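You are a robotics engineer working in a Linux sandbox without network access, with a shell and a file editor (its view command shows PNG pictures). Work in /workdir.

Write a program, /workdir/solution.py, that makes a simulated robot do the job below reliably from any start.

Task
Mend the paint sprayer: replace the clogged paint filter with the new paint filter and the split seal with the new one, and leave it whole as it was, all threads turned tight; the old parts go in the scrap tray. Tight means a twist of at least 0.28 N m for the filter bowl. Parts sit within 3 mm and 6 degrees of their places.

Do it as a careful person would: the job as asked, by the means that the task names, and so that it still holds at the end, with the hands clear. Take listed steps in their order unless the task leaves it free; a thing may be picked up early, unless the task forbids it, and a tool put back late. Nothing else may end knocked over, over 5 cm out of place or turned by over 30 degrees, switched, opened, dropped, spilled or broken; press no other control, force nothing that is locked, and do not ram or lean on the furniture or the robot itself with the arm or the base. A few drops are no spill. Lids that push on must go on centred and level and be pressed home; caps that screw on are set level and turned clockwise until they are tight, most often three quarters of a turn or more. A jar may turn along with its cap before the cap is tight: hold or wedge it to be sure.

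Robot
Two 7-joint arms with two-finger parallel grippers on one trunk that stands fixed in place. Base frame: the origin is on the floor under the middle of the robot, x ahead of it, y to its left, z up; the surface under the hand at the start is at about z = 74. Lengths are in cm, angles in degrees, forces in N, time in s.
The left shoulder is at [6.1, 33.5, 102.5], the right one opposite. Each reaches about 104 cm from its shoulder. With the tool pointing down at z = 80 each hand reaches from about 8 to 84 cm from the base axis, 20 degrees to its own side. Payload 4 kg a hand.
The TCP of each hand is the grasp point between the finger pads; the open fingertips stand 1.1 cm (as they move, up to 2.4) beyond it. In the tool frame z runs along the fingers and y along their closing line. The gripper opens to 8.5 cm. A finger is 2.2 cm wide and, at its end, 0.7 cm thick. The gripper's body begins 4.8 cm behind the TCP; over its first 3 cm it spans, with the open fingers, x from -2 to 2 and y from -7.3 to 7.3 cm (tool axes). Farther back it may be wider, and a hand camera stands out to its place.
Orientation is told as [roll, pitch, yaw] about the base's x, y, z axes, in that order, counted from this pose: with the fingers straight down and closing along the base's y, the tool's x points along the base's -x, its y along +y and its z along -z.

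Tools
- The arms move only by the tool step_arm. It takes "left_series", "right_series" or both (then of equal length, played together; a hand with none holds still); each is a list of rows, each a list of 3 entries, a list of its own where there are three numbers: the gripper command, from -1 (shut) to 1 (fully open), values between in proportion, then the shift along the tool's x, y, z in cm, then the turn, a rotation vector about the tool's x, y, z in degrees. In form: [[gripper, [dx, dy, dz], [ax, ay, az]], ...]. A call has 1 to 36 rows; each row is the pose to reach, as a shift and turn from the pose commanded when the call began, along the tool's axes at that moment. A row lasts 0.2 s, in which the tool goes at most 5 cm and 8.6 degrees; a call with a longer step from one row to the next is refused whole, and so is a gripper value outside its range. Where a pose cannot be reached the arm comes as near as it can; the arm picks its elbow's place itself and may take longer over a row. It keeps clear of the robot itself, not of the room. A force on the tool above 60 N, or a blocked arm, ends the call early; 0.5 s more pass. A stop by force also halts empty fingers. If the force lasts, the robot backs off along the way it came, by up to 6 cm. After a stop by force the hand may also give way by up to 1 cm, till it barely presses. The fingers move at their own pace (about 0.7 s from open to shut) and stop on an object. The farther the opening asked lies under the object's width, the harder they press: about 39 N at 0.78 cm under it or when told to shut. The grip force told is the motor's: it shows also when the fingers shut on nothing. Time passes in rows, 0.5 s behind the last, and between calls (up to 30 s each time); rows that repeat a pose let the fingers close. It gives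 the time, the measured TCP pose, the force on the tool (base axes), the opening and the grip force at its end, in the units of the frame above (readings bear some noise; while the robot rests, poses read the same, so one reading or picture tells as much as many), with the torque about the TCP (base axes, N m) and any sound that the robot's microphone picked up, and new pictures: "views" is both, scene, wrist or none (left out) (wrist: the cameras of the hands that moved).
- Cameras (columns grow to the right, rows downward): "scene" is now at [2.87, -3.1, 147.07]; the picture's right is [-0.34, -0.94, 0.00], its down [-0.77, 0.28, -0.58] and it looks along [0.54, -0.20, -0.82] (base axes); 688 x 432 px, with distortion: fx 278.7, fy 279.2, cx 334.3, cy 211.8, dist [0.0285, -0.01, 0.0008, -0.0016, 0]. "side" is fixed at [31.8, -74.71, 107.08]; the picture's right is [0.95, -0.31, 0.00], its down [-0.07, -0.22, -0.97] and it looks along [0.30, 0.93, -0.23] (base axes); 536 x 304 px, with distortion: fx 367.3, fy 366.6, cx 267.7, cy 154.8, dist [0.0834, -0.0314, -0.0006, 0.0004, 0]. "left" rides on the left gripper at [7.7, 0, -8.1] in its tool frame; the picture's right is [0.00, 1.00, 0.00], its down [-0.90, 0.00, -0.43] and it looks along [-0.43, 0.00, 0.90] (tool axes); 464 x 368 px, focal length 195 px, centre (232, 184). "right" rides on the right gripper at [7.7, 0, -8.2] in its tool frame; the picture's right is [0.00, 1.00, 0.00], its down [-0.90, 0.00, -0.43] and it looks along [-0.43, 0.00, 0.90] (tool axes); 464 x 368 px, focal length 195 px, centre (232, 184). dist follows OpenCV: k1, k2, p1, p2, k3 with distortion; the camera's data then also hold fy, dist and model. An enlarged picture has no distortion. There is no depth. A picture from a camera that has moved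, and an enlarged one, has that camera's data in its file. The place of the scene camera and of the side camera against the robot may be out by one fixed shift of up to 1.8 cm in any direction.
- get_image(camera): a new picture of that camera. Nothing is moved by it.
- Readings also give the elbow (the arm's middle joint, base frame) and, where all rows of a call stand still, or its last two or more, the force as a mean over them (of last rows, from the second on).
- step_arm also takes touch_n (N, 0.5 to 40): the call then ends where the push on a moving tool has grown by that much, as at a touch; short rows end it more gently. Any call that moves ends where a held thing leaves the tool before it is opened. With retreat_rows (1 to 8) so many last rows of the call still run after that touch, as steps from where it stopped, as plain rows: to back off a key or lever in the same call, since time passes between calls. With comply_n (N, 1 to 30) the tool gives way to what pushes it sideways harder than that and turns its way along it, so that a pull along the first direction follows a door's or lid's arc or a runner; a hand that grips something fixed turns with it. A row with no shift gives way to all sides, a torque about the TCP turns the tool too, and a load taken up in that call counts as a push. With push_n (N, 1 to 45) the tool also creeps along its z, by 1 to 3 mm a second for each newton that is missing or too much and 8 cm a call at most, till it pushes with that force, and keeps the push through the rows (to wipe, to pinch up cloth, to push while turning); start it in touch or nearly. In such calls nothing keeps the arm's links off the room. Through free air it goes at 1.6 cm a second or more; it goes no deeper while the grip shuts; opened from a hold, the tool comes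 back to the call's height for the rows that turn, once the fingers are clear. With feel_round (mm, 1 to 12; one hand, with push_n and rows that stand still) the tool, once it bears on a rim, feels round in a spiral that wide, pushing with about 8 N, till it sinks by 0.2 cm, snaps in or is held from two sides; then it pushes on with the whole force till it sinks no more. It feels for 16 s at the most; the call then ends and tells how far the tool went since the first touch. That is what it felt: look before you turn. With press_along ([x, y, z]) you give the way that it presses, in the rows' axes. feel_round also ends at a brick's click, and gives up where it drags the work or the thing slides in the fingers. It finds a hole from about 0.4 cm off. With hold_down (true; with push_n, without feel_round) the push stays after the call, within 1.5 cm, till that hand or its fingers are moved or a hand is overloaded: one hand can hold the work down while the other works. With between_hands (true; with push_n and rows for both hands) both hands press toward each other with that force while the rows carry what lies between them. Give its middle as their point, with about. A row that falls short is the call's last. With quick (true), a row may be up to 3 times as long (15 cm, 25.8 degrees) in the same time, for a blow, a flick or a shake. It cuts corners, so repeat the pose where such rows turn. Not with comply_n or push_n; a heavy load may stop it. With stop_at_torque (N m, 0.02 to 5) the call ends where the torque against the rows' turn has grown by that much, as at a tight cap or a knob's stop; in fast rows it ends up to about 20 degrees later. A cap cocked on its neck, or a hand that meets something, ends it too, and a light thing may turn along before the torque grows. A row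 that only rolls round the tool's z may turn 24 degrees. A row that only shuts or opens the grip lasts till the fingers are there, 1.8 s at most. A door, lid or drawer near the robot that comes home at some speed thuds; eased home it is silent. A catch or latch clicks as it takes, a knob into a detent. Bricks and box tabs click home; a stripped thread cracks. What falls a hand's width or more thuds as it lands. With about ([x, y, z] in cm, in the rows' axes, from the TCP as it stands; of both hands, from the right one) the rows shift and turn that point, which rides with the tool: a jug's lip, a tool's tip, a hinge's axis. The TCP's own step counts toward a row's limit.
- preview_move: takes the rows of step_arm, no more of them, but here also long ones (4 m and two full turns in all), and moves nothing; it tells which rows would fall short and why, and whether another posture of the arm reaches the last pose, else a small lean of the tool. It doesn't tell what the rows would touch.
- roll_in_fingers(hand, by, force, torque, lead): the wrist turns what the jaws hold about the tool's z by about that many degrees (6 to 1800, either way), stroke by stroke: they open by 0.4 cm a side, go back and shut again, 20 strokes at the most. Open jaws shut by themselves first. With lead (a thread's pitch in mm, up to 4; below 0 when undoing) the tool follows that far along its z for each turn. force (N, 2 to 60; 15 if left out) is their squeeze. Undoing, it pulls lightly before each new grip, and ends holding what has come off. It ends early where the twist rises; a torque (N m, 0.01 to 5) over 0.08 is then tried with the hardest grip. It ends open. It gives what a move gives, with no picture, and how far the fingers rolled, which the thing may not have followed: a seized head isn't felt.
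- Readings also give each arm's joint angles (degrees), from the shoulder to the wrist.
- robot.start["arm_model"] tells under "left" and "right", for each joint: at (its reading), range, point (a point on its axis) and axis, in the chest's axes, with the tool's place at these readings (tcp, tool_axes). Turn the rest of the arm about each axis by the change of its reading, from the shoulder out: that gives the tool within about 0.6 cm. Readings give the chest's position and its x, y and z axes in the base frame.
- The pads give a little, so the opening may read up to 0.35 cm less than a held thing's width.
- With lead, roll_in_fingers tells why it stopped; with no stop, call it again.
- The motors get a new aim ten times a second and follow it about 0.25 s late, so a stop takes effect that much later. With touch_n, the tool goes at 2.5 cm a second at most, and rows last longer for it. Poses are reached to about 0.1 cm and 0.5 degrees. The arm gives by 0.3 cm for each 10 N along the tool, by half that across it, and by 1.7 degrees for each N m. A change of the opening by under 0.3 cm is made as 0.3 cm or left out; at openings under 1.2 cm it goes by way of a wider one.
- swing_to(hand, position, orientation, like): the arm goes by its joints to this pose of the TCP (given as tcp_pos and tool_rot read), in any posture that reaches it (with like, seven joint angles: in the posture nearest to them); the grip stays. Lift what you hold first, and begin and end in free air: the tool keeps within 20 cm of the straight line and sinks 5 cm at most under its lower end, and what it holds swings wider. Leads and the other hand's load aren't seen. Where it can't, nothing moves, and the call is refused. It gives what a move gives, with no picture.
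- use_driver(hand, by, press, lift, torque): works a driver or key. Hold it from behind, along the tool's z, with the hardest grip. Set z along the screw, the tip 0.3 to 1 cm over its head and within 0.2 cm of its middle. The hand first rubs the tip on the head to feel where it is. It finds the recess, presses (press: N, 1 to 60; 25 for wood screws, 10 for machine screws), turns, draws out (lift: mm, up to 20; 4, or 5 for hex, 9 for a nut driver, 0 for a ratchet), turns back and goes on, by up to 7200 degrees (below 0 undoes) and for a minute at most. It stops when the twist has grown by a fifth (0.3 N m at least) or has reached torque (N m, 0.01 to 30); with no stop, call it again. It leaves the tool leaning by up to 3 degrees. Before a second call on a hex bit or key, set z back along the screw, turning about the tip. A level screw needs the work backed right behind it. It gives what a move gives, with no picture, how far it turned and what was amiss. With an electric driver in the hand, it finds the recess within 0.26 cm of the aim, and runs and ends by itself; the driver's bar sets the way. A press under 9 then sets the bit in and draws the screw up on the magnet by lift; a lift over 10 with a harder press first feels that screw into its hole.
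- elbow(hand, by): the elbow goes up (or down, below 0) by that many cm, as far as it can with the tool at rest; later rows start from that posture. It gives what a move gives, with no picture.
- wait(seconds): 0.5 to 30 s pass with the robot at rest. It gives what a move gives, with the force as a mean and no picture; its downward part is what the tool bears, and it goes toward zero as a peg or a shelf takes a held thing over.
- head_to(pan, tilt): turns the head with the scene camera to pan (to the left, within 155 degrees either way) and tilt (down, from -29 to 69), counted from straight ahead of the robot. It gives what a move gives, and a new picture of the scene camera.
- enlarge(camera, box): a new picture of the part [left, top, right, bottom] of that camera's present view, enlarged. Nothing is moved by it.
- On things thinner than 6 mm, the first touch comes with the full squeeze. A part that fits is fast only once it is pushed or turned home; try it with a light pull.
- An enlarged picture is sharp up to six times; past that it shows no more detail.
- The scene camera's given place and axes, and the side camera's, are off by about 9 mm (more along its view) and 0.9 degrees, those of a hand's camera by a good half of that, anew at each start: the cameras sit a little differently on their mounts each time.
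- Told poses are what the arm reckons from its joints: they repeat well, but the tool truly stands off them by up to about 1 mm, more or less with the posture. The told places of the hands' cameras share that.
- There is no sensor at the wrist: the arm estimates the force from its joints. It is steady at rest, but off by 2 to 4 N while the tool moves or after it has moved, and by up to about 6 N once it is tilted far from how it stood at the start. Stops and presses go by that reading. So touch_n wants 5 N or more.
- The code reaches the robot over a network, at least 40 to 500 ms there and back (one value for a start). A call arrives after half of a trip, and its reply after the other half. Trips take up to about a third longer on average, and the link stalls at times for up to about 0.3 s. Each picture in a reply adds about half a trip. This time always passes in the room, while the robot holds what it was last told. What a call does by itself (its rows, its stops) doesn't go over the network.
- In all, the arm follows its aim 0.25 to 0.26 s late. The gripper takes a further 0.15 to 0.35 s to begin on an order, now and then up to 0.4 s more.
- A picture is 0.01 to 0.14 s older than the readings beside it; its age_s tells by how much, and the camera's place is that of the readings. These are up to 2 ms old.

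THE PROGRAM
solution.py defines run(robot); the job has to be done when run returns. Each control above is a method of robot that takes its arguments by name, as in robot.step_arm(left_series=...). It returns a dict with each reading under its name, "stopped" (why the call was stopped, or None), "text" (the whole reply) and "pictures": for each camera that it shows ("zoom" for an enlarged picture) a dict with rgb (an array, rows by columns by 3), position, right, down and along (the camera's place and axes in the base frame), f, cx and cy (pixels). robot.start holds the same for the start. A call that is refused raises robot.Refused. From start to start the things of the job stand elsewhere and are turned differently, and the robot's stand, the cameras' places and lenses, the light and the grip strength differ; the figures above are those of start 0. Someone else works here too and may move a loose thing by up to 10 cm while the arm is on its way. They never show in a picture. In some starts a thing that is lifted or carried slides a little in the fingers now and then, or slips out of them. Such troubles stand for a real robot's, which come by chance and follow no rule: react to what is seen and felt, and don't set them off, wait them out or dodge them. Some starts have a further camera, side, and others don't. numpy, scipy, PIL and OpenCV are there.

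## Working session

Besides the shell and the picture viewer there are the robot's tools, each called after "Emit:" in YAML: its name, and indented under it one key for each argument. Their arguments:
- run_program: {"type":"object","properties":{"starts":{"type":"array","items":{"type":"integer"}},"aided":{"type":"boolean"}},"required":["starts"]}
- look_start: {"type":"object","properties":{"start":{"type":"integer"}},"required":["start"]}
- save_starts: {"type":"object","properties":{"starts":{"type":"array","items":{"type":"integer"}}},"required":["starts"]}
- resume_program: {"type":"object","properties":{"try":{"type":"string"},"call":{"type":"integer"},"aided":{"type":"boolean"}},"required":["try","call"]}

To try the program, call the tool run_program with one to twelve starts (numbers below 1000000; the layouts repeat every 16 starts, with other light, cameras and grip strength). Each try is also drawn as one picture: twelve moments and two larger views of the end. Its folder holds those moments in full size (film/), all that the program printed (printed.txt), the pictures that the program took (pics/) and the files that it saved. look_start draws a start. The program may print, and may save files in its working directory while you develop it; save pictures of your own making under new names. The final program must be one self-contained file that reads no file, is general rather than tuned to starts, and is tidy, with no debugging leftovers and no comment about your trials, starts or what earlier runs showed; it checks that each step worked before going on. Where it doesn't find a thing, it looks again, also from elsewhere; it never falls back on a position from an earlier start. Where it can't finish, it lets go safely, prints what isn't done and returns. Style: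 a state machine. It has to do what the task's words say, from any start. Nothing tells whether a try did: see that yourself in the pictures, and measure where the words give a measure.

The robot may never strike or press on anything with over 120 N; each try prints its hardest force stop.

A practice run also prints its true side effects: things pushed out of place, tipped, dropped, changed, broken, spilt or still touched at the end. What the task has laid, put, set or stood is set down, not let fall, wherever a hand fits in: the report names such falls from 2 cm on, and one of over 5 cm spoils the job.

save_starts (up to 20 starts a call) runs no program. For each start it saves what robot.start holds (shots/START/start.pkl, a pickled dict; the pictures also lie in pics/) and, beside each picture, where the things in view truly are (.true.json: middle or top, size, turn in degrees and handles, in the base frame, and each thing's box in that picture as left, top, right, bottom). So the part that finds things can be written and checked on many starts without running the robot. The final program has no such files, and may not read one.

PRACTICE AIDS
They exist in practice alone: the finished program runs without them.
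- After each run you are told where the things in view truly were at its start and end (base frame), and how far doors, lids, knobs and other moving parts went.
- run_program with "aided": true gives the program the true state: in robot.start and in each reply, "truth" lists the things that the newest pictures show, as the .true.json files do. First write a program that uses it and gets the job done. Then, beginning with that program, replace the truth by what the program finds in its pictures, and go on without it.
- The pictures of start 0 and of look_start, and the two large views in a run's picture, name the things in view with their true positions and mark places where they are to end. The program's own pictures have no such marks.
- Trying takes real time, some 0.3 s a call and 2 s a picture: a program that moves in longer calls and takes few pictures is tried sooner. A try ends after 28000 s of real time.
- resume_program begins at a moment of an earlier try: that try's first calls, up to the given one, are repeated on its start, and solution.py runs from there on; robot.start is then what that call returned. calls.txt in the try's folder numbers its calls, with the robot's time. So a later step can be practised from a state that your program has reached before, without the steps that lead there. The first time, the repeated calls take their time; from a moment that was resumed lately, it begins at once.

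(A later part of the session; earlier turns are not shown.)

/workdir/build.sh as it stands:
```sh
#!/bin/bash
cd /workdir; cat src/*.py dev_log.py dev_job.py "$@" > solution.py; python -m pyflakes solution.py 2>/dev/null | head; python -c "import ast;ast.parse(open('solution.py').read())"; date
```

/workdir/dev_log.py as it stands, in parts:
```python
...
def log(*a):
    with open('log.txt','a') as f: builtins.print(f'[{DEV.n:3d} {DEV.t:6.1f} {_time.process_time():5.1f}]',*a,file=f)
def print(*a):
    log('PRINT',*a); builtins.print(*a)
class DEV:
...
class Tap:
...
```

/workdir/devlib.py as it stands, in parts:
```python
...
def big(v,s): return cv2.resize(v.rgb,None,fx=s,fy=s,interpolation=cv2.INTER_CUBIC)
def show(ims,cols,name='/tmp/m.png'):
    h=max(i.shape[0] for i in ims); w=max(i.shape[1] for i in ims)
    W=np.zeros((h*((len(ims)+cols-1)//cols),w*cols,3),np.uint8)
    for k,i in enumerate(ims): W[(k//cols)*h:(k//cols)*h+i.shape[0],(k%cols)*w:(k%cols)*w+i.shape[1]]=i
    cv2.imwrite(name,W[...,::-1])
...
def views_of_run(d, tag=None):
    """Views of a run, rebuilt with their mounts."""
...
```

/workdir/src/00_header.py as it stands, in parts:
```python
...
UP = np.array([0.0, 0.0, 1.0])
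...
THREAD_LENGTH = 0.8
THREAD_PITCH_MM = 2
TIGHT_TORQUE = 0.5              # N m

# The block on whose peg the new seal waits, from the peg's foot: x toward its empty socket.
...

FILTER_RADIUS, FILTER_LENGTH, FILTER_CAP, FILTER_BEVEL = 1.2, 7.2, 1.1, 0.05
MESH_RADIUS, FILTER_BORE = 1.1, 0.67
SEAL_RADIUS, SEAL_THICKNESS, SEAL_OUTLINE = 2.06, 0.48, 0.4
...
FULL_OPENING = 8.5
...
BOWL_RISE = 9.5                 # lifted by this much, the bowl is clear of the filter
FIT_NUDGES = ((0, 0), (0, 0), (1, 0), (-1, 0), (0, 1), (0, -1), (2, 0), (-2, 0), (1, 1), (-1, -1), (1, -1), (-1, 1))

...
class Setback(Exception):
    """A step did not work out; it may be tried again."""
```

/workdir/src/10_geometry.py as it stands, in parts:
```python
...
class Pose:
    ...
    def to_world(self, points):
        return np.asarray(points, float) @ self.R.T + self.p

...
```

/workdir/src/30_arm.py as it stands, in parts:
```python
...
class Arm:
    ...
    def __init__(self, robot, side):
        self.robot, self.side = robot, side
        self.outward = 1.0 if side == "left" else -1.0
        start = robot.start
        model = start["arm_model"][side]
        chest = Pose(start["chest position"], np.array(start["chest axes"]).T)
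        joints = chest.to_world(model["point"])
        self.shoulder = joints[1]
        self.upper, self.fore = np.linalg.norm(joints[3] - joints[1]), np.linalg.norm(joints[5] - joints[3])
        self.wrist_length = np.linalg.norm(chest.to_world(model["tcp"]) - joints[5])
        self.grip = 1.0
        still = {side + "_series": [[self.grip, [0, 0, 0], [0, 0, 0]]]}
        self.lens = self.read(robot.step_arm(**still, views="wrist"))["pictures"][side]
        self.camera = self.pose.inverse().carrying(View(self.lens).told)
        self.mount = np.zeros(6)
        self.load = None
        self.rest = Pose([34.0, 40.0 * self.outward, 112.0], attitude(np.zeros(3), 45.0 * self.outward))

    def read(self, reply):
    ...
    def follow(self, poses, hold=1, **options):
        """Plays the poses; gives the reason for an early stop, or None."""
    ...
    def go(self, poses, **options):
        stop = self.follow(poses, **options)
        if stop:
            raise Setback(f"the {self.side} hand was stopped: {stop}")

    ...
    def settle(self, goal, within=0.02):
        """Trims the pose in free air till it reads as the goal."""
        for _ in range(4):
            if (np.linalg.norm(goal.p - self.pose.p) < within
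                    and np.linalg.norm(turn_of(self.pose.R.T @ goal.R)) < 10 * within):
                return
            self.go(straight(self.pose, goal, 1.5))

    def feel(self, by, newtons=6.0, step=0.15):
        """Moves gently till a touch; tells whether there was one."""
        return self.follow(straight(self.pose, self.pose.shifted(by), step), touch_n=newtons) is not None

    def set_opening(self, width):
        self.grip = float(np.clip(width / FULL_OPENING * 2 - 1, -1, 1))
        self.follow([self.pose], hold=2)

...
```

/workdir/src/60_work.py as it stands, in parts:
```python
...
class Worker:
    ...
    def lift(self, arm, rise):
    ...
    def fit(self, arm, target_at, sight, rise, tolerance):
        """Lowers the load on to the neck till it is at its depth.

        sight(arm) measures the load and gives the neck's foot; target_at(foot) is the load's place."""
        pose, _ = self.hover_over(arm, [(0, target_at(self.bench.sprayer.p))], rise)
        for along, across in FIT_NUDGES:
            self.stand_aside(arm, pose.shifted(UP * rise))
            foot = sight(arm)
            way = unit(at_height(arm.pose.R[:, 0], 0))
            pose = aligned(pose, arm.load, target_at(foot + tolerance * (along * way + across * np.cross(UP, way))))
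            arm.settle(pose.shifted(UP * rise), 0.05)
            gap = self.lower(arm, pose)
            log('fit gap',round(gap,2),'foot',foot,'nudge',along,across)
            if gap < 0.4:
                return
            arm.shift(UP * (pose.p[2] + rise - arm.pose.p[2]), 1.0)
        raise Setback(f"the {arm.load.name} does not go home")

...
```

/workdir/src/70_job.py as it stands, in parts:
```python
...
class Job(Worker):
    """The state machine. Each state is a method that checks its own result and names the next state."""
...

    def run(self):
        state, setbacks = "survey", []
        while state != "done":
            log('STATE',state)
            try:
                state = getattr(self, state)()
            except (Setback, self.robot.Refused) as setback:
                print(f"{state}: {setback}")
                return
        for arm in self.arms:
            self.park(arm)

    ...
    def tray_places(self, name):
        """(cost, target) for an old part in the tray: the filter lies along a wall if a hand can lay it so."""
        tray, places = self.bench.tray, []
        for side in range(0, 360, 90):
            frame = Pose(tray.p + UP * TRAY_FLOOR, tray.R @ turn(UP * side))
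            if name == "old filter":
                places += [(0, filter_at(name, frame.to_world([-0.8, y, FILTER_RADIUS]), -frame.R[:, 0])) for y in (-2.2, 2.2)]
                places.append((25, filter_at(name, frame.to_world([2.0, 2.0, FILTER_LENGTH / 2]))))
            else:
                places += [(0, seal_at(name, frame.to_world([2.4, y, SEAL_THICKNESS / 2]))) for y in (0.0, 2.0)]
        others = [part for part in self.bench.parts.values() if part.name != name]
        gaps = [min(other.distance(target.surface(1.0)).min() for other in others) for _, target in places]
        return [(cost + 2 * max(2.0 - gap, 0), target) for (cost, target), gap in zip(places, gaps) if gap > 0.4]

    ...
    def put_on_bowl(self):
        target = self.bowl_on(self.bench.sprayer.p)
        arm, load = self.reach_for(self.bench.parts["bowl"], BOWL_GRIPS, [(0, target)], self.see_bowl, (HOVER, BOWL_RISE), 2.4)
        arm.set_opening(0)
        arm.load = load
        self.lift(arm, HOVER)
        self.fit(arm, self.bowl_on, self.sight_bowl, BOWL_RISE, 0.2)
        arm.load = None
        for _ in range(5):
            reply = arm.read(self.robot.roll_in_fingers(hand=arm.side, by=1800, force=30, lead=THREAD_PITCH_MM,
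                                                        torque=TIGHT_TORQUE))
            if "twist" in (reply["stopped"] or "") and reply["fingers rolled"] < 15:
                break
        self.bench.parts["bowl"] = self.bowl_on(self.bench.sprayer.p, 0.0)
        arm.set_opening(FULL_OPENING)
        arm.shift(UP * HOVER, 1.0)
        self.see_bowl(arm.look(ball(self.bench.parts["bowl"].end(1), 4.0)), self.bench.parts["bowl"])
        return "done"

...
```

```bash
cd /workdir; cat > t11.py <<'E'
from devlib import *
ims=[]
for d in ['runs/018_start1','runs/018_start2']:
    vs=views_of_run(d)
    for v in vs: print(d,v.r['n'],v.r['tag'],v.rgb.shape,round(v.focal[0]))
    a=[v for v in vs if 'sight_filter' in v.r['tag']][0]
    b=[v for v in vs if 'sight_seal' in v.r['tag']][0]
    ims+=[big(a,1.5),big(b,1.5)]
show(ims,2)
E
python t11.py
```

```text
runs/018_start1 8 run/calibrate/look (368, 464, 3) 579
runs/018_start1 10 run/calibrate/look (368, 464, 3) 1140
runs/018_start1 12 run/calibrate/look (368, 464, 3) 866
runs/018_start1 14 run/calibrate/look (368, 464, 3) 697
runs/018_start1 16 run/calibrate/look (368, 464, 3) 1176
runs/018_start1 18 run/calibrate/look (368, 464, 3) 798
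runs/018_start1 21 run/calibrate/look (368, 464, 3) 835
runs/018_start1 23 run/calibrate/look (368, 464, 3) 1056
runs/018_start1 25 run/calibrate/look (368, 464, 3) 678
runs/018_start1 27 run/calibrate/look (368, 464, 3) 684
runs/018_start1 29 run/calibrate/look (368, 464, 3) 1176
runs/018_start1 31 run/calibrate/look (368, 464, 3) 1159
runs/018_start1 33 find_near/views/look (368, 464, 3) 544
runs/018_start1 38 find_near/views/look (368, 464, 3) 540
runs/018_start1 40 find_near/views/look (368, 464, 3) 540
runs/018_start1 42 find_near/views/look (368, 464, 3) 195
runs/018_start1 44 find_near/views/look (368, 464, 3) 1122
runs/018_start1 46 free_places/views/look (368, 464, 3) 195
runs/018_start1 49 take_off_bowl/reach_for/look (368, 464, 3) 665
runs/018_start1 57 sight_bowl/sight/look (368, 464, 3) 390
runs/018_start1 70 take/reach_for/look (368, 464, 3) 933
runs/018_start1 77 scrap_filter/scrap/look (368, 464, 3) 195
runs/018_start1 86 scrap_filter/scrap/look (368, 464, 3) 482
runs/018_start1 89 take/reach_for/look (368, 464, 3) 1122
runs/018_start1 100 scrap_seal/scrap/look (368, 464, 3) 195
runs/018_start1 109 scrap_seal/scrap/look (368, 464, 3) 430
runs/018_start1 113 take/reach_for/look (368, 464, 3) 1122
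runs/018_start1 124 sight_seal/sight/look (368, 464, 3) 614
runs/018_start1 137 run/fit_seal/look (368, 464, 3) 1122
runs/018_start1 140 take/reach_for/look (368, 464, 3) 984
runs/018_start1 153 sight_filter/sight/look (368, 464, 3) 589
runs/018_start1 166 sight_filter/sight/look (368, 464, 3) 584
runs/018_start1 176 sight_filter/sight/look (368, 464, 3) 584
runs/018_start1 186 sight_filter/sight/look (368, 464, 3) 594
runs/018_start1 196 sight_filter/sight/look (368, 464, 3) 575
runs/018_start1 208 sight_filter/sight/look (368, 464, 3) 584
runs/018_start1 221 sight_filter/sight/look (368, 464, 3) 584
runs/018_start1 231 sight_filter/sight/look (368, 464, 3) 594
runs/018_start1 241 sight_filter/sight/look (368, 464, 3) 609
runs/018_start1 251 sight_filter/sight/look (368, 464, 3) 594
runs/018_start1 264 run/fit_filter/look (368, 464, 3) 726
runs/018_start1 268 put_on_bowl/reach_for/look (368, 464, 3) 697
runs/018_start1 282 sight_bowl/sight/look (368, 464, 3) 365
runs/018_start1 298 run/put_on_bowl/look (368, 464, 3) 741
runs/018_start2 8 run/calibrate/look (368, 464, 3) 599
runs/018_start2 10 run/calibrate/look (368, 464, 3) 1122
runs/018_start2 12 run/calibrate/look (368, 464, 3) 1072
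runs/018_start2 14 run/calibrate/look (368, 464, 3) 1159
runs/018_start2 16 run/calibrate/look (368, 464, 3) 1176
runs/018_start2 18 run/calibrate/look (368, 464, 3) 807
runs/018_start2 21 run/calibrate/look (368, 464, 3) 887
runs/018_start2 23 run/calibrate/look (368, 464, 3) 1026
runs/018_start2 25 run/calibrate/look (368, 464, 3) 718
runs/018_start2 27 run/calibrate/look (368, 464, 3) 866
runs/018_start2 29 run/calibrate/look (368, 464, 3) 1105
runs/018_start2 31 run/calibrate/look (368, 464, 3) 1161
runs/018_start2 33 find_near/views/look (368, 464, 3) 536
runs/018_start2 38 find_near/views/look (368, 464, 3) 536
runs/018_start2 40 find_near/views/look (368, 464, 3) 532
runs/018_start2 42 find_near/views/look (368, 464, 3) 195
runs/018_start2 44 find_near/views/look (368, 464, 3) 998
runs/018_start2 46 free_places/views/look (368, 464, 3) 195
runs/018_start2 49 take_off_bowl/reach_for/look (368, 464, 3) 653
runs/018_start2 64 sight_bowl/sight/look (368, 464, 3) 388
runs/018_start2 76 take/reach_for/look (368, 464, 3) 898
runs/018_start2 87 scrap_filter/scrap/look (368, 464, 3) 195
runs/018_start2 96 scrap_filter/scrap/look (368, 464, 3) 536
runs/018_start2 99 take/reach_for/look (368, 464, 3) 1159
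runs/018_start2 106 scrap_seal/scrap/look (368, 464, 3) 195
runs/018_start2 115 scrap_seal/scrap/look (368, 464, 3) 479
runs/018_start2 118 take/reach_for/look (368, 464, 3) 1161
runs/018_start2 126 sight_seal/sight/look (368, 464, 3) 647
runs/018_start2 139 run/fit_seal/look (368, 464, 3) 1161
runs/018_start2 144 take/reach_for/look (368, 464, 3) 798
runs/018_start2 157 sight_filter/sight/look (368, 464, 3) 428
runs/018_start2 168 run/fit_filter/look (368, 464, 3) 653
runs/018_start2 173 put_on_bowl/reach_for/look (368, 464, 3) 653
runs/018_start2 182 sight_bowl/sight/look (368, 464, 3) 365
runs/018_start2 198 run/put_on_bowl/look (368, 464, 3) 789
```

View /tmp/m.png

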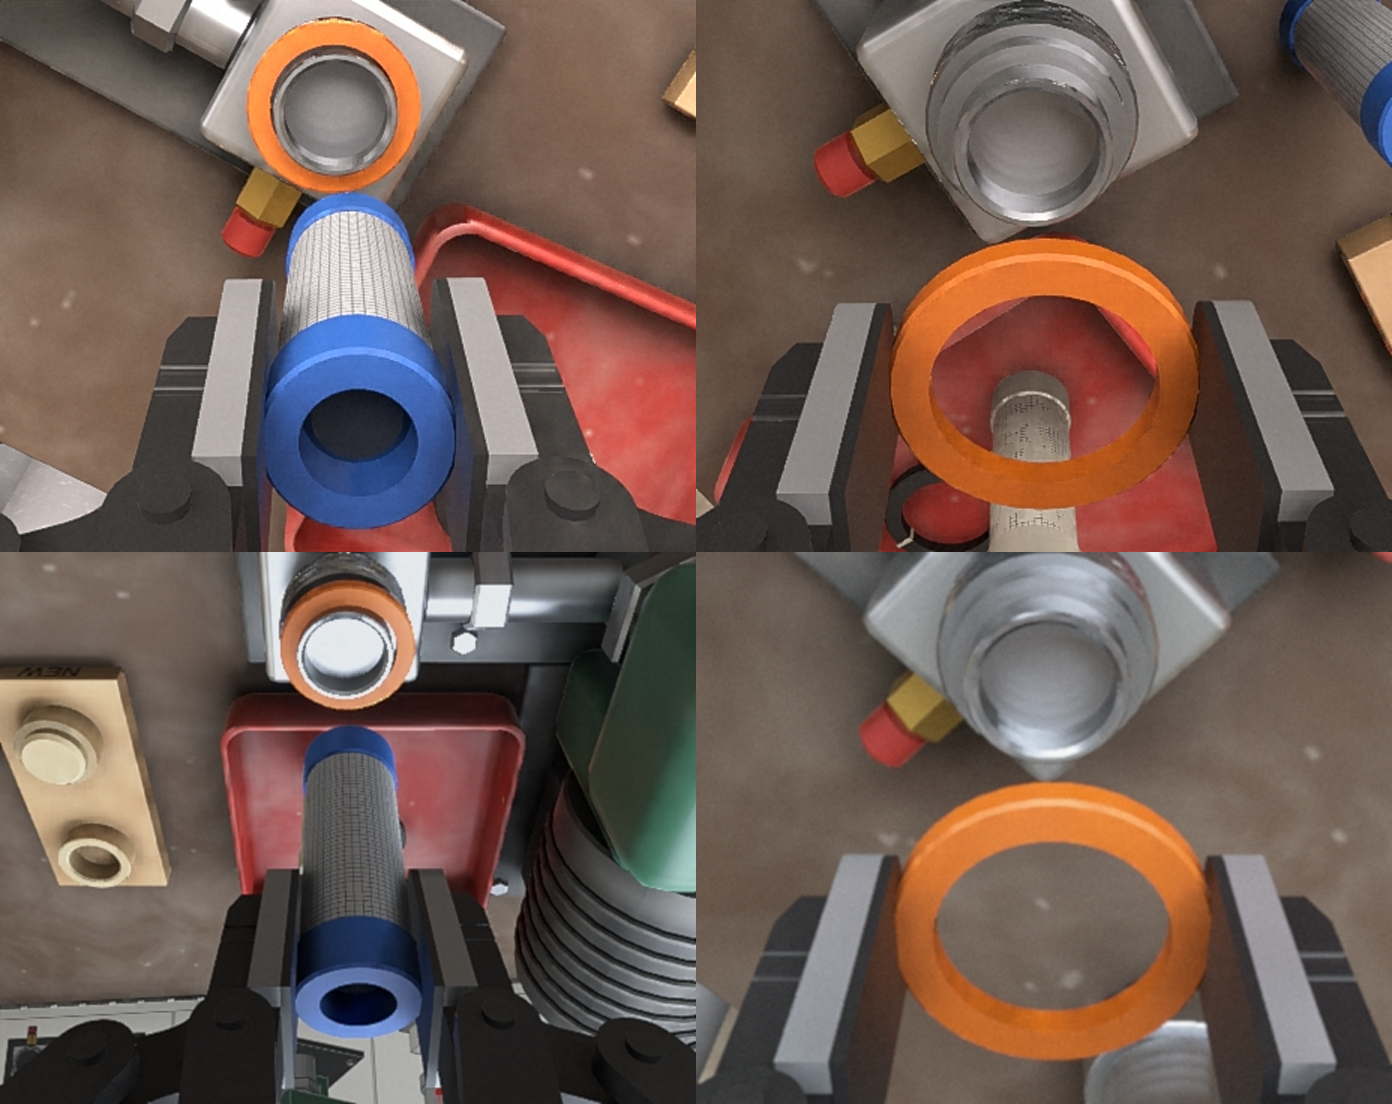

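```bash
cd /workdir; sed -n 158,166p runs/018_start1/calls.txt | cut -c1-200; cat > solution.py <<'E'
import numpy as np
from scipy.spatial.transform import Rotation
def run(robot):
    s=robot.start
    def show(o): print([l for l in o['text'].split('\n') if not l.startswith(('left_','chest','head','right_joint','right_elbow')) and 'truth' not in l[:12]])
    show(s)
    R=Rotation.from_euler('xyz',s['right_tool_rot'],degrees=True).as_matrix()@np.diag([-1,1,-1.])
    g=(2.4-0.9)/8.5*2-1
    d=(R.T@[0,0,-1]).tolist()
    o=robot.step_arm(right_series=[[g,[0,0,0],[0,0,0]]]*3,push_n=10,feel_round=4,press_along=d,views='none'); show(o)
    o=robot.step_arm(right_series=[[g,[0,0,0],[0,0,0]]]*3,views='wrist'); show(o)
E
```

```text
158 479.5 s step_arm
159 480.7 s step_arm
160 481.9 s step_arm
161 483.1 s step_arm
162 484.4 s step_arm
163 487.3 s step_arm
164 489.1 s step_arm
165 490.6 s step_arm
166 490.9 s enlarge
```

Emit:
resume_program:
  try: "018_start1"
  call: 205
  aided: true

```text
start 1: the program ran to its end; ended at 560 s after 2 calls; force stops 0; side effects: sprayer filter is still touched; picture: runs/020_start1/film.png
truly, at the start (base frame, cm): new seal middle [66.5, -7.5, 76.6], turned 180.0 degrees; new paint filter middle [65.7, 1.5, 77.6], turned -12.0 degrees; filter bowl middle [59.0, 5.0, 84.6], turned -90.0 degrees; scrap tray top [51.6, -6.8, 74.4], turned -175.0 degrees; scrap tray middle [51.6, -6.8, 75.5], turned -175.0 degrees; countertop sample middle [55.0, 39.5, 74.9], turned 3.0 degrees
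truly, at the end (base frame, cm): new seal middle [59.1, 5.1, 81.0], turned -150.0 degrees; new paint filter middle [59.1, 5.0, 84.4], turned 16.0 degrees; filter bowl middle [48.5, 20.9, 79.4], turned 102.0 degrees; clogged paint filter middle [53.4, -4.8, 78.0], turned -105.0 degrees; split seal middle [49.0, -7.2, 74.6], turned 165.0 degrees; scrap tray top [51.6, -6.8, 74.4], turned -175.0 degrees; scrap tray middle [51.6, -6.8, 75.5], turned -175.0 degrees; countertop sample middle [55.0, 39.5, 74.9], turned 3.0 degrees; door sample middle [70.0, 39.5, 74.9], turned -4.0 degrees; leaflet middle [98.8, 4.2, 87.3], turned -84.0 degrees; brown mailer right front ear middle [49.8, 57.7, 74.1], turned to -0.0 degrees (shut 90.0, open 0.0)
truly, parts that move: brown mailer right front ear turns from 90 (shut) to 0 (open) degrees: -0 at the start, -0 to -0 on the way, -0 at the end; brown mailer right inner wall turns from 90 (shut) to 0 (open) degrees: 0 at the start, 0 to 0 on the way, 0 at the end; brown mailer right wall top turns from 90 (shut) to 0 (open) degrees: 0 at the start, 0 to 0 on the way, 0 at the end; brown mailer right outer wall turns from 90 (shut) to 0 (open) degrees: 0 at the start, 0 to 0 on the way, 0 at the end; brown mailer right back ear turns from 90 (shut) to 0 (open) degrees: 0 at the start, 0 to 0 on the way, 0 at the end
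['time: 553.6', 'right_tcp_pos: [58.9, 5.16, 88.61]', 'right_tool_rot: [-0.4, 10.9, -150.2]', 'right_contact_force: [-0.8, 0.6, -0.6]', 'right_wrist_torque: [-0.17, 0.0, 0.04]', 'right_opening: 2.32', 'right_grasp_force: 27.2', "right joints allow a turn about the tool's z of: [200.0, -210.0]", "stopped in row 12 (right hand): the force on the tool changed by as much as was asked; the commanded pose now lies on the row's line, as far along as the tool got"]
['time: 558.3', 'right_tcp_pos: [58.86, 4.94, 87.75]', 'right_tool_rot: [0.0, 11.0, -150.1]', 'right_contact_force: [-2.5, 0.3, 0.8]', 'right_mean force: [-1.85, -1.09, 6.09]', 'right_wrist_torque: [-0.19, -0.22, -0.21]', 'right_opening: 2.32', 'right_grasp_force: 26.6', "right joints allow a turn about the tool's z of: [200.0, -210.0]", 'the right tool went since the first touch: [-0.03, -0.22, -0.88]', 'stopped in row 3 (right hand): it sank and bears again, or is held from two sides; the commanded pose is now the measured one']
['time: 559.7', 'right_tcp_pos: [58.87, 4.95, 87.75]', 'right_tool_rot: [-0.1, 11.0, -150.1]', 'right_contact_force: [-2.4, 0.5, 0.4]', 'right_mean force: [-2.45, 0.4, 0.62]', 'right_wrist_torque: [-0.16, -0.23, -0.21]', 'right_opening: 2.32', 'right_grasp_force: 27.0', "right joints allow a turn about the tool's z of: [200.0, -210.0]"]
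```

```bash
cd /workdir; cat > solution.py <<'E'
import numpy as np
from scipy.spatial.transform import Rotation
def run(robot):
    s=robot.start
    def show(o): print([l for l in o['text'].split('\n') if not l.startswith(('left_','chest','head','right_joint','right_elbow','right joints','right_wrist')) and 'truth' not in l[:12]],[(t['name'],t['centre']) for t in o.get('truth') or [] if t['name'] in('new seal','new paint filter')])
    show(s)
    R=Rotation.from_euler('xyz',s['right_tool_rot'],degrees=True).as_matrix()@np.diag([-1,1,-1.])
    g=-1
    d=(R.T@[0,0,-1]).tolist()
    if s['right_opening']<3:
        o=robot.step_arm(right_series=[[g,[0,0,0],[0,0,0]]]*3,push_n=10,feel_round=4,press_along=d,views='none'); show(o)
    for n in (8,16,24,32):
        o=robot.step_arm(right_series=[[g,[0,0,0],[0,0,0]]]*8,push_n=n,press_along=d,views='wrist'); show(o)
    o=robot.step_arm(right_series=[[g,(-np.array(d)*k*0.15).tolist(),[0,0,0]] for k in range(1,12)],touch_n=4,views='wrist'); show(o)
E
```

```text
(no output)
```

Emit:
resume_program:
  try: "018_start1"
  call: 205
  aided: true

```text
start 1: the program ran to its end; ended at 571 s after 6 calls; force stops 0; side effects: sprayer filter is still touched; picture: runs/021_start1/film.png
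truly, at the start (base frame, cm): new seal middle [66.5, -7.5, 76.6], turned 180.0 degrees; new paint filter middle [65.7, 1.5, 77.6], turned -12.0 degrees; filter bowl middle [59.0, 5.0, 84.6], turned -90.0 degrees; scrap tray top [51.6, -6.8, 74.4], turned -175.0 degrees; scrap tray middle [51.6, -6.8, 75.5], turned -175.0 degrees; countertop sample middle [55.0, 39.5, 74.9], turned 3.0 degrees
truly, at the end (base frame, cm): new seal middle [59.1, 5.1, 81.0], turned -150.0 degrees; new paint filter middle [59.4, 5.2, 84.5], turned 17.0 degrees; filter bowl middle [48.5, 20.9, 79.4], turned 102.0 degrees; clogged paint filter middle [53.4, -4.8, 78.0], turned -105.0 degrees; split seal middle [49.0, -7.2, 74.6], turned 165.0 degrees; scrap tray top [51.6, -6.8, 74.4], turned -175.0 degrees; scrap tray middle [51.6, -6.8, 75.5], turned -175.0 degrees; countertop sample middle [55.0, 39.5, 74.9], turned 3.0 degrees; door sample middle [70.0, 39.5, 74.9], turned -4.0 degrees; leaflet middle [98.8, 4.2, 87.3], turned -84.0 degrees; brown mailer right front ear middle [49.8, 57.7, 74.1], turned to -0.0 degrees (shut 90.0, open 0.0)
truly, parts that move: brown mailer right front ear turns from 90 (shut) to 0 (open) degrees: -0 at the start, -0 to -0 on the way, -0 at the end
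: [-0.4, 10.9, -150.2]', 'right_contact_force: [-0.8, 0.6, -0.6]', 'right_opening: 2.32', 'right_grasp_force: 27.2', "stopped in row 12 (right hand): the force on the tool changed by as much as was asked; the commanded pose now lies on the row's line, as far along as the tool got"] [('new seal', [59.1, 5.1, 81.0]), ('new paint filter', [59.1, 5.3, 85.3])]
['time: 558.3', 'right_tcp_pos: [58.86, 4.94, 87.75]', 'right_tool_rot: [0.0, 11.0, -150.1]', 'right_contact_force: [-2.5, 0.3, 0.8]', 'right_mean force: [-1.83, -1.26, 6.54]', 'right_opening: 2.32', 'right_grasp_force: 26.6', 'the right tool went since the first touch: [-0.03, -0.22, -0.88]', 'stopped in row 3 (right hand): it sank and bears again, or is held from two sides; the commanded pose is now the measured one'] [('new seal', [59.1, 5.1, 81.0]), ('new paint filter', [59.0, 5.0, 84.4])]
['time: 560.7', 'right_tcp_pos: [58.87, 4.95, 87.73]', 'right_tool_rot: [0.0, 11.1, -150.1]', 'right_contact_force: [-4.6, -1.2, 7.1]', 'right_mean force: [-4.42, -1.11, 6.68]', 'right_opening: 2.32', 'right_grasp_force: 27.0'] [('new seal', [59.1, 5.1, 81.0]), ('new paint filter', [59.1, 5.0, 84.4])]
['time: 563.3', 'right_tcp_pos: [58.89, 4.94, 87.72]', 'right_tool_rot: [-0.1, 11.2, -150.1]', 'right_contact_force: [-7.2, -3.1, 15.0]', 'right_mean force: [-7.15, -3.09, 14.61]', 'right_opening: 2.32', 'right_grasp_force: 26.9'] [('new seal', [59.1, 5.1, 81.0]), ('new paint filter', [59.1, 5.0, 84.4])]
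['time: 565.9', 'right_tcp_pos: [59.0, 5.02, 87.71]', 'right_tool_rot: [0.0, 11.7, -150.1]', 'right_contact_force: [-8.0, -4.1, 23.4]', 'right_mean force: [-8.8, -4.57, 22.51]', 'right_opening: 2.32', 'right_grasp_force: 26.9'] [('new seal', [59.1, 5.1, 81.0]), ('new paint filter', [59.2, 5.1, 84.4])]
['time: 568.4', 'right_tcp_pos: [59.3, 5.14, 87.62]', 'right_tool_rot: [-0.2, 12.4, -150.2]', 'right_contact_force: [-7.4, -5.1, 32.1]', 'right_mean force: [-7.04, -4.76, 29.4]', 'right_opening: 2.32', 'right_grasp_force: 27.1'] [('new seal', [59.1, 5.1, 81.0]), ('new paint filter', [59.3, 5.2, 84.5])]
['time: 571.0', 'right_tcp_pos: [59.33, 5.14, 87.64]', 'right_tool_rot: [-0.2, 12.4, -150.2]', 'right_contact_force: [-1.3, -0.5, 0.3]', 'right_opening: 2.32', 'right_grasp_force: 27.3', "stopped in row 8 (right hand): the force on the tool changed by as much as was asked; the commanded pose now lies on the row's line, as far along as the tool got"] [('new seal', [59.1, 5.1, 81.0]), ('new paint filter', [59.4, 5.2, 84.5])]
```

Emit:
resume_program:
  try: "018_start1"
  call: 134
  aided: true

```text
start 1: the program ran to its end; ended at 454 s after 5 calls; force stops 0; side effects: sprayer seal is still touched; picture: runs/022_start1/film.png
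truly, at the start (base frame, cm): new seal middle [66.5, -7.5, 76.6], turned 180.0 degrees; new paint filter middle [65.7, 1.5, 77.6], turned -12.0 degrees; filter bowl middle [59.0, 5.0, 84.6], turned -90.0 degrees; scrap tray top [51.6, -6.8, 74.4], turned -175.0 degrees; scrap tray middle [51.6, -6.8, 75.5], turned -175.0 degrees; countertop sample middle [55.0, 39.5, 74.9], turned 3.0 degrees
truly, at the end (base frame, cm): new seal middle [59.1, 5.1, 81.1], turned -150.0 degrees; new paint filter middle [65.7, 1.5, 77.6], turned -12.0 degrees; filter bowl middle [48.5, 20.9, 79.4], turned 102.0 degrees; clogged paint filter middle [53.4, -4.8, 78.0], turned -105.0 degrees; split seal middle [49.0, -7.2, 74.6], turned 165.0 degrees; scrap tray top [51.6, -6.8, 74.4], turned -175.0 degrees; scrap tray middle [51.6, -6.8, 75.5], turned -175.0 degrees; countertop sample middle [55.0, 39.5, 74.9], turned 3.0 degrees; door sample middle [70.0, 39.5, 74.9], turned -4.0 degrees; leaflet middle [98.8, 4.2, 87.3], turned -84.0 degrees; brown mailer right front ear middle [49.8, 57.7, 74.1], turned to -0.0 degrees (shut 90.0, open 0.0)
truly, parts that move: brown mailer right front ear turns from 90 (shut) to 0 (open) degrees: -0 at the start, -0 to -0 on the way, -0 at the end; brown mailer right inner wall turns from 90 (shut) to 0 (open) degrees: 0 at the start, 0 to 0 on the way, 0 at the end; brown mailer right wall top turns from 90 (shut) to 0 (open) degrees: 0 at the start, 0 to 0 on the way, 0 at the end; brown mailer right outer wall turns from 90 (shut) to 0 (open) degrees: 0 at the start, 0 to 0 on the way, 0 at the end; brown mailer right back ear turns from 90 (shut) to 0 (open) degrees: 0 at the start, 0 to 0 on the way, 0 at the end
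['time: 439.8', 'right_tcp_pos: [59.11, 5.09, 82.88]', 'right_tool_rot: [-0.1, 0.7, -120.3]', 'right_contact_force: [-0.6, 0.4, 0.0]', 'right_opening: 4.13', 'right_grasp_force: 23.0', "stopped in row 16 (right hand): the force on the tool changed by as much as was asked; the commanded pose now lies on the row's line, as far along as the tool got"] [('new seal', [59.1, 5.1, 81.1]), ('new paint filter', [65.7, 1.5, 77.6])]
['time: 442.6', 'right_tcp_pos: [59.11, 5.09, 82.88]', 'right_tool_rot: [0.0, 0.8, -120.3]', 'right_contact_force: [-3.5, -1.7, 8.0]', 'right_mean force: [-3.6, -1.82, 8.19]', 'right_opening: 4.13', 'right_grasp_force: 23.0'] [('new seal', [59.1, 5.1, 81.0]), ('new paint filter', [65.7, 1.5, 77.6])]
['time: 445.2', 'right_tcp_pos: [59.12, 5.14, 82.74]', 'right_tool_rot: [0.0, 1.0, -120.2]', 'right_contact_force: [-6.3, -4.2, 14.9]', 'right_mean force: [-5.88, -3.93, 14.12]', 'right_opening: 4.13', 'right_grasp_force: 22.4'] [('new seal', [59.1, 5.1, 81.0]), ('new paint filter', [65.7, 1.5, 77.6])]
['time: 447.8', 'right_tcp_pos: [59.17, 5.25, 82.37]', 'right_tool_rot: [-0.1, 1.2, -120.2]', 'right_contact_force: [-8.5, -4.8, 24.1]', 'right_mean force: [-7.63, -4.14, 21.61]', 'right_opening: 4.13', 'right_grasp_force: 22.9'] [('new seal', [59.1, 5.1, 81.0]), ('new paint filter', [65.7, 1.5, 77.6])]
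['time: 450.4', 'right_tcp_pos: [59.2, 5.28, 82.28]', 'right_tool_rot: [-0.1, 1.3, -120.3]', 'right_contact_force: [-10.2, -5.9, 32.1]', 'right_mean force: [-9.8, -5.78, 30.06]', 'right_opening: 4.13', 'right_grasp_force: 24.1'] [('new seal', [59.1, 5.1, 81.1]), ('new paint filter', [65.7, 1.5, 77.6])]
['time: 453.5', 'right_tcp_pos: [59.21, 5.28, 82.27]', 'right_tool_rot: [-0.3, 1.2, -120.4]', 'right_contact_force: [-1.7, 0.0, 10.3]', 'right_opening: 4.13', 'right_grasp_force: 24.4'] [('new seal', [59.1, 5.1, 81.1]), ('new paint filter', [65.7, 1.5, 77.6])]
```

```bash
cd /workdir; python - <<'E'
import re
def sub(f,a,b):
    s=open(f).read(); assert s.count(a)==1,(f,a,s.count(a)); open(f,'w').write(s.replace(a,b))
sub('src/00_header.py','= 1.2, 7.2, 1.1, 0.05','= 1.18, 7.2, 1.1, 0.1')
sub('src/00_header.py','''THREAD_PITCH_MM = 2
''','''THREAD_PITCH_MM = 2
THREAD_DEGREES = 1440
''')
sub('src/00_header.py','FIT_NUDGES = ((0, 0), (0, 0), (1, 0), (-1, 0), (0, 1), (0, -1), (2, 0), (-2, 0), (1, 1), (-1, -1), (1, -1), (-1, 1))','FIT_NUDGES = ((0, 0), (0, 0), (1, 0), (-1, 0), (0, 1), (0, -1))')
sub('src/30_arm.py','''    def set_opening(self, width):''','''    def feel_round(self, millimetres):
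        """Presses lightly down and feels in a spiral for the way in."""
        self.follow([self.pose], hold=2, push_n=8, feel_round=millimetres, press_along=(-UP @ self.pose.R).tolist())

    def roll_part(self, degrees, **options):
        """Turns the threaded part between the fingers; gives how far they rolled, and why they stopped."""
        reply = self.read(self.robot.roll_in_fingers(hand=self.side, by=degrees, force=30,
                                                     lead=THREAD_PITCH_MM * int(np.sign(degrees)), **options))
        self.grip = min(self.opening / FULL_OPENING * 2 - 1, 1.0)
        return abs(reply["fingers rolled"]), reply["stopped"] or ""

    def set_opening(self, width):''')
sub('src/60_work.py','''            if gap < 0.4:
                return
''','''            if 0.3 < gap < 1.6:
                arm.feel_round(4)
                gap = arm.pose.p[2] - pose.p[2]
                log('after feel_round',round(gap,2),arm.pose.p-pose.p,arm.force)
            if gap < 0.35:
                return
''')
sub('src/70_job.py','''        for _ in range(4):
            reply = arm.read(self.robot.roll_in_fingers(hand=arm.side, by=-1800, force=30, lead=-THREAD_PITCH_MM))
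            if "come off" in (reply["stopped"] or ""):
                break
        else:
            raise Setback("the bowl does not come off its thread")
        arm.grip, arm.load = -1.0, load
        self.lift(arm, BOWL_RISE)
''','''        undone = 0.0
        for _ in range(8):
            rolled, stop = arm.roll_part(-max(THREAD_DEGREES + 40 - undone, 120))
            undone += rolled
            if undone > THREAD_DEGREES or "come off" in stop:
                arm.set_opening(0)
                pose = arm.pose
                if not arm.feel(UP * 1.2, 12.0, 0.15):
                    break
                log('still fast',arm.pose.p-pose.p,arm.force)
                arm.go([pose])
        else:
            raise Setback("the bowl does not come off its thread")
        arm.load = load
        self.lift(arm, BOWL_RISE - 1.0)
''')
sub('src/70_job.py','''        for _ in range(5):
            reply = arm.read(self.robot.roll_in_fingers(hand=arm.side, by=1800, force=30, lead=THREAD_PITCH_MM,
                                                        torque=TIGHT_TORQUE))
            if "twist" in (reply["stopped"] or "") and reply["fingers rolled"] < 15:
                break
''','''        for _ in range(5):
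            rolled, stop = arm.roll_part(1800, torque=TIGHT_TORQUE)
            if "twist" in stop and rolled < 15:
                break
''')
sub('src/70_job.py','''frame.to_world([-0.8, y, FILTER_RADIUS]), -frame.R[:, 0])) for y in (-2.2, 2.2)]''','''frame.to_world([-1.6, y, FILTER_RADIUS]), frame.R[:, 0])) for y in (-1.3, 1.3)]''')
sub('src/70_job.py','''frame.to_world([2.4, y, SEAL_THICKNESS / 2]))) for y in (0.0, 2.0)]''','''frame.to_world([3.0, y, SEAL_THICKNESS / 2]))) for y in (-1.0, 0.0, 1.0)]''')
E
cat >> dev_job.py <<'E'

def _snap(job,state):
    for a in job.arms: a.robot=None
    r,job.robot=job.robot,None
    with open(f'snap_{DEV.n}_{state}.pkl','wb') as f: pickle.dump(_plain(job.__dict__),f)
    job.robot=r
    for a in job.arms: a.robot=r
def _plain(o,memo=None):
    memo={} if memo is None else memo
    if id(o) in memo: return memo[id(o)]
    if type(o).__name__ in('Pose','Box','Cylinder','Arm','Bench','Planner'):
        d=memo[id(o)]={'__cls':type(o).__name__}; d.update({k:_plain(v,memo) for k,v in o.__dict__.items()}); return d
    if isinstance(o,dict) and type(o) is dict: return {k:_plain(v,memo) for k,v in o.items()}
    if isinstance(o,(list,tuple)): return type(o)(_plain(v,memo) for v in o)
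    if isinstance(o,dict): return dict(o)
    return o
def _live(o,memo):
    if isinstance(o,dict) and '__cls' in o:
        if id(o) not in memo:
            x=memo[id(o)]=object.__new__(globals()[o['__cls']]); x.__dict__.update({k:_live(v,memo) for k,v in o.items() if k!='__cls'})
        return memo[id(o)]
    if isinstance(o,dict): return {k:_live(v,memo) for k,v in o.items()}
    if isinstance(o,(list,tuple)): return type(o)(_live(v,memo) for v in o)
    return o
RESUME=None
def run(robot):
    try:
        if RESUME is None: job=Job(Tap(robot)); job.run()
        else:
            job=object.__new__(Job); job.__dict__.update(_live(pickle.loads(RESUME[0]),{})); job.robot=Tap(robot); DEV.n=RESUME[2]
            for a in job.arms: a.robot=job.robot
            job.run(RESUME[1])
    except Exception: log(traceback.format_exc()); raise
E
cat > resume.sh <<'E'
#!/bin/bash
# resume.sh RUN CALL [state] [extra files]
cd /workdir; f=$(ls runs/$1/snap_$2_*.pkl | head -1); st=${3:-$(basename $f .pkl | cut -d_ -f3-)}
python -c "print('RESUME=(%r,%r,%d)'%(open('$f','rb').read(),'$st',$2))" > /tmp/resume.py
./build.sh /tmp/resume.py "${@:4}"; echo $f $st
E
chmod +x resume.sh
python - <<'E'
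def sub(f,a,b):
    s=open(f).read(); assert s.count(a)==1,(f,a,s.count(a)); open(f,'w').write(s.replace(a,b))
sub('/workdir/src/70_job.py','''    def run(self):
        state, setbacks = "survey", []
        while state != "done":
            log('STATE',state)
''','''    def run(self, state="survey"):
        while state != "done":
            log('STATE',state); _snap(self,state)
''')
sub('/workdir/src/30_arm.py','''        self.lens = self.read(robot.step_arm(**still, views="wrist"))["pictures"][side]
''','''        self.lens = dict(self.read(robot.step_arm(**still, views="wrist"))["pictures"][side])
''')
E
./build.sh
```

```text
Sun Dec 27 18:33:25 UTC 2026
```

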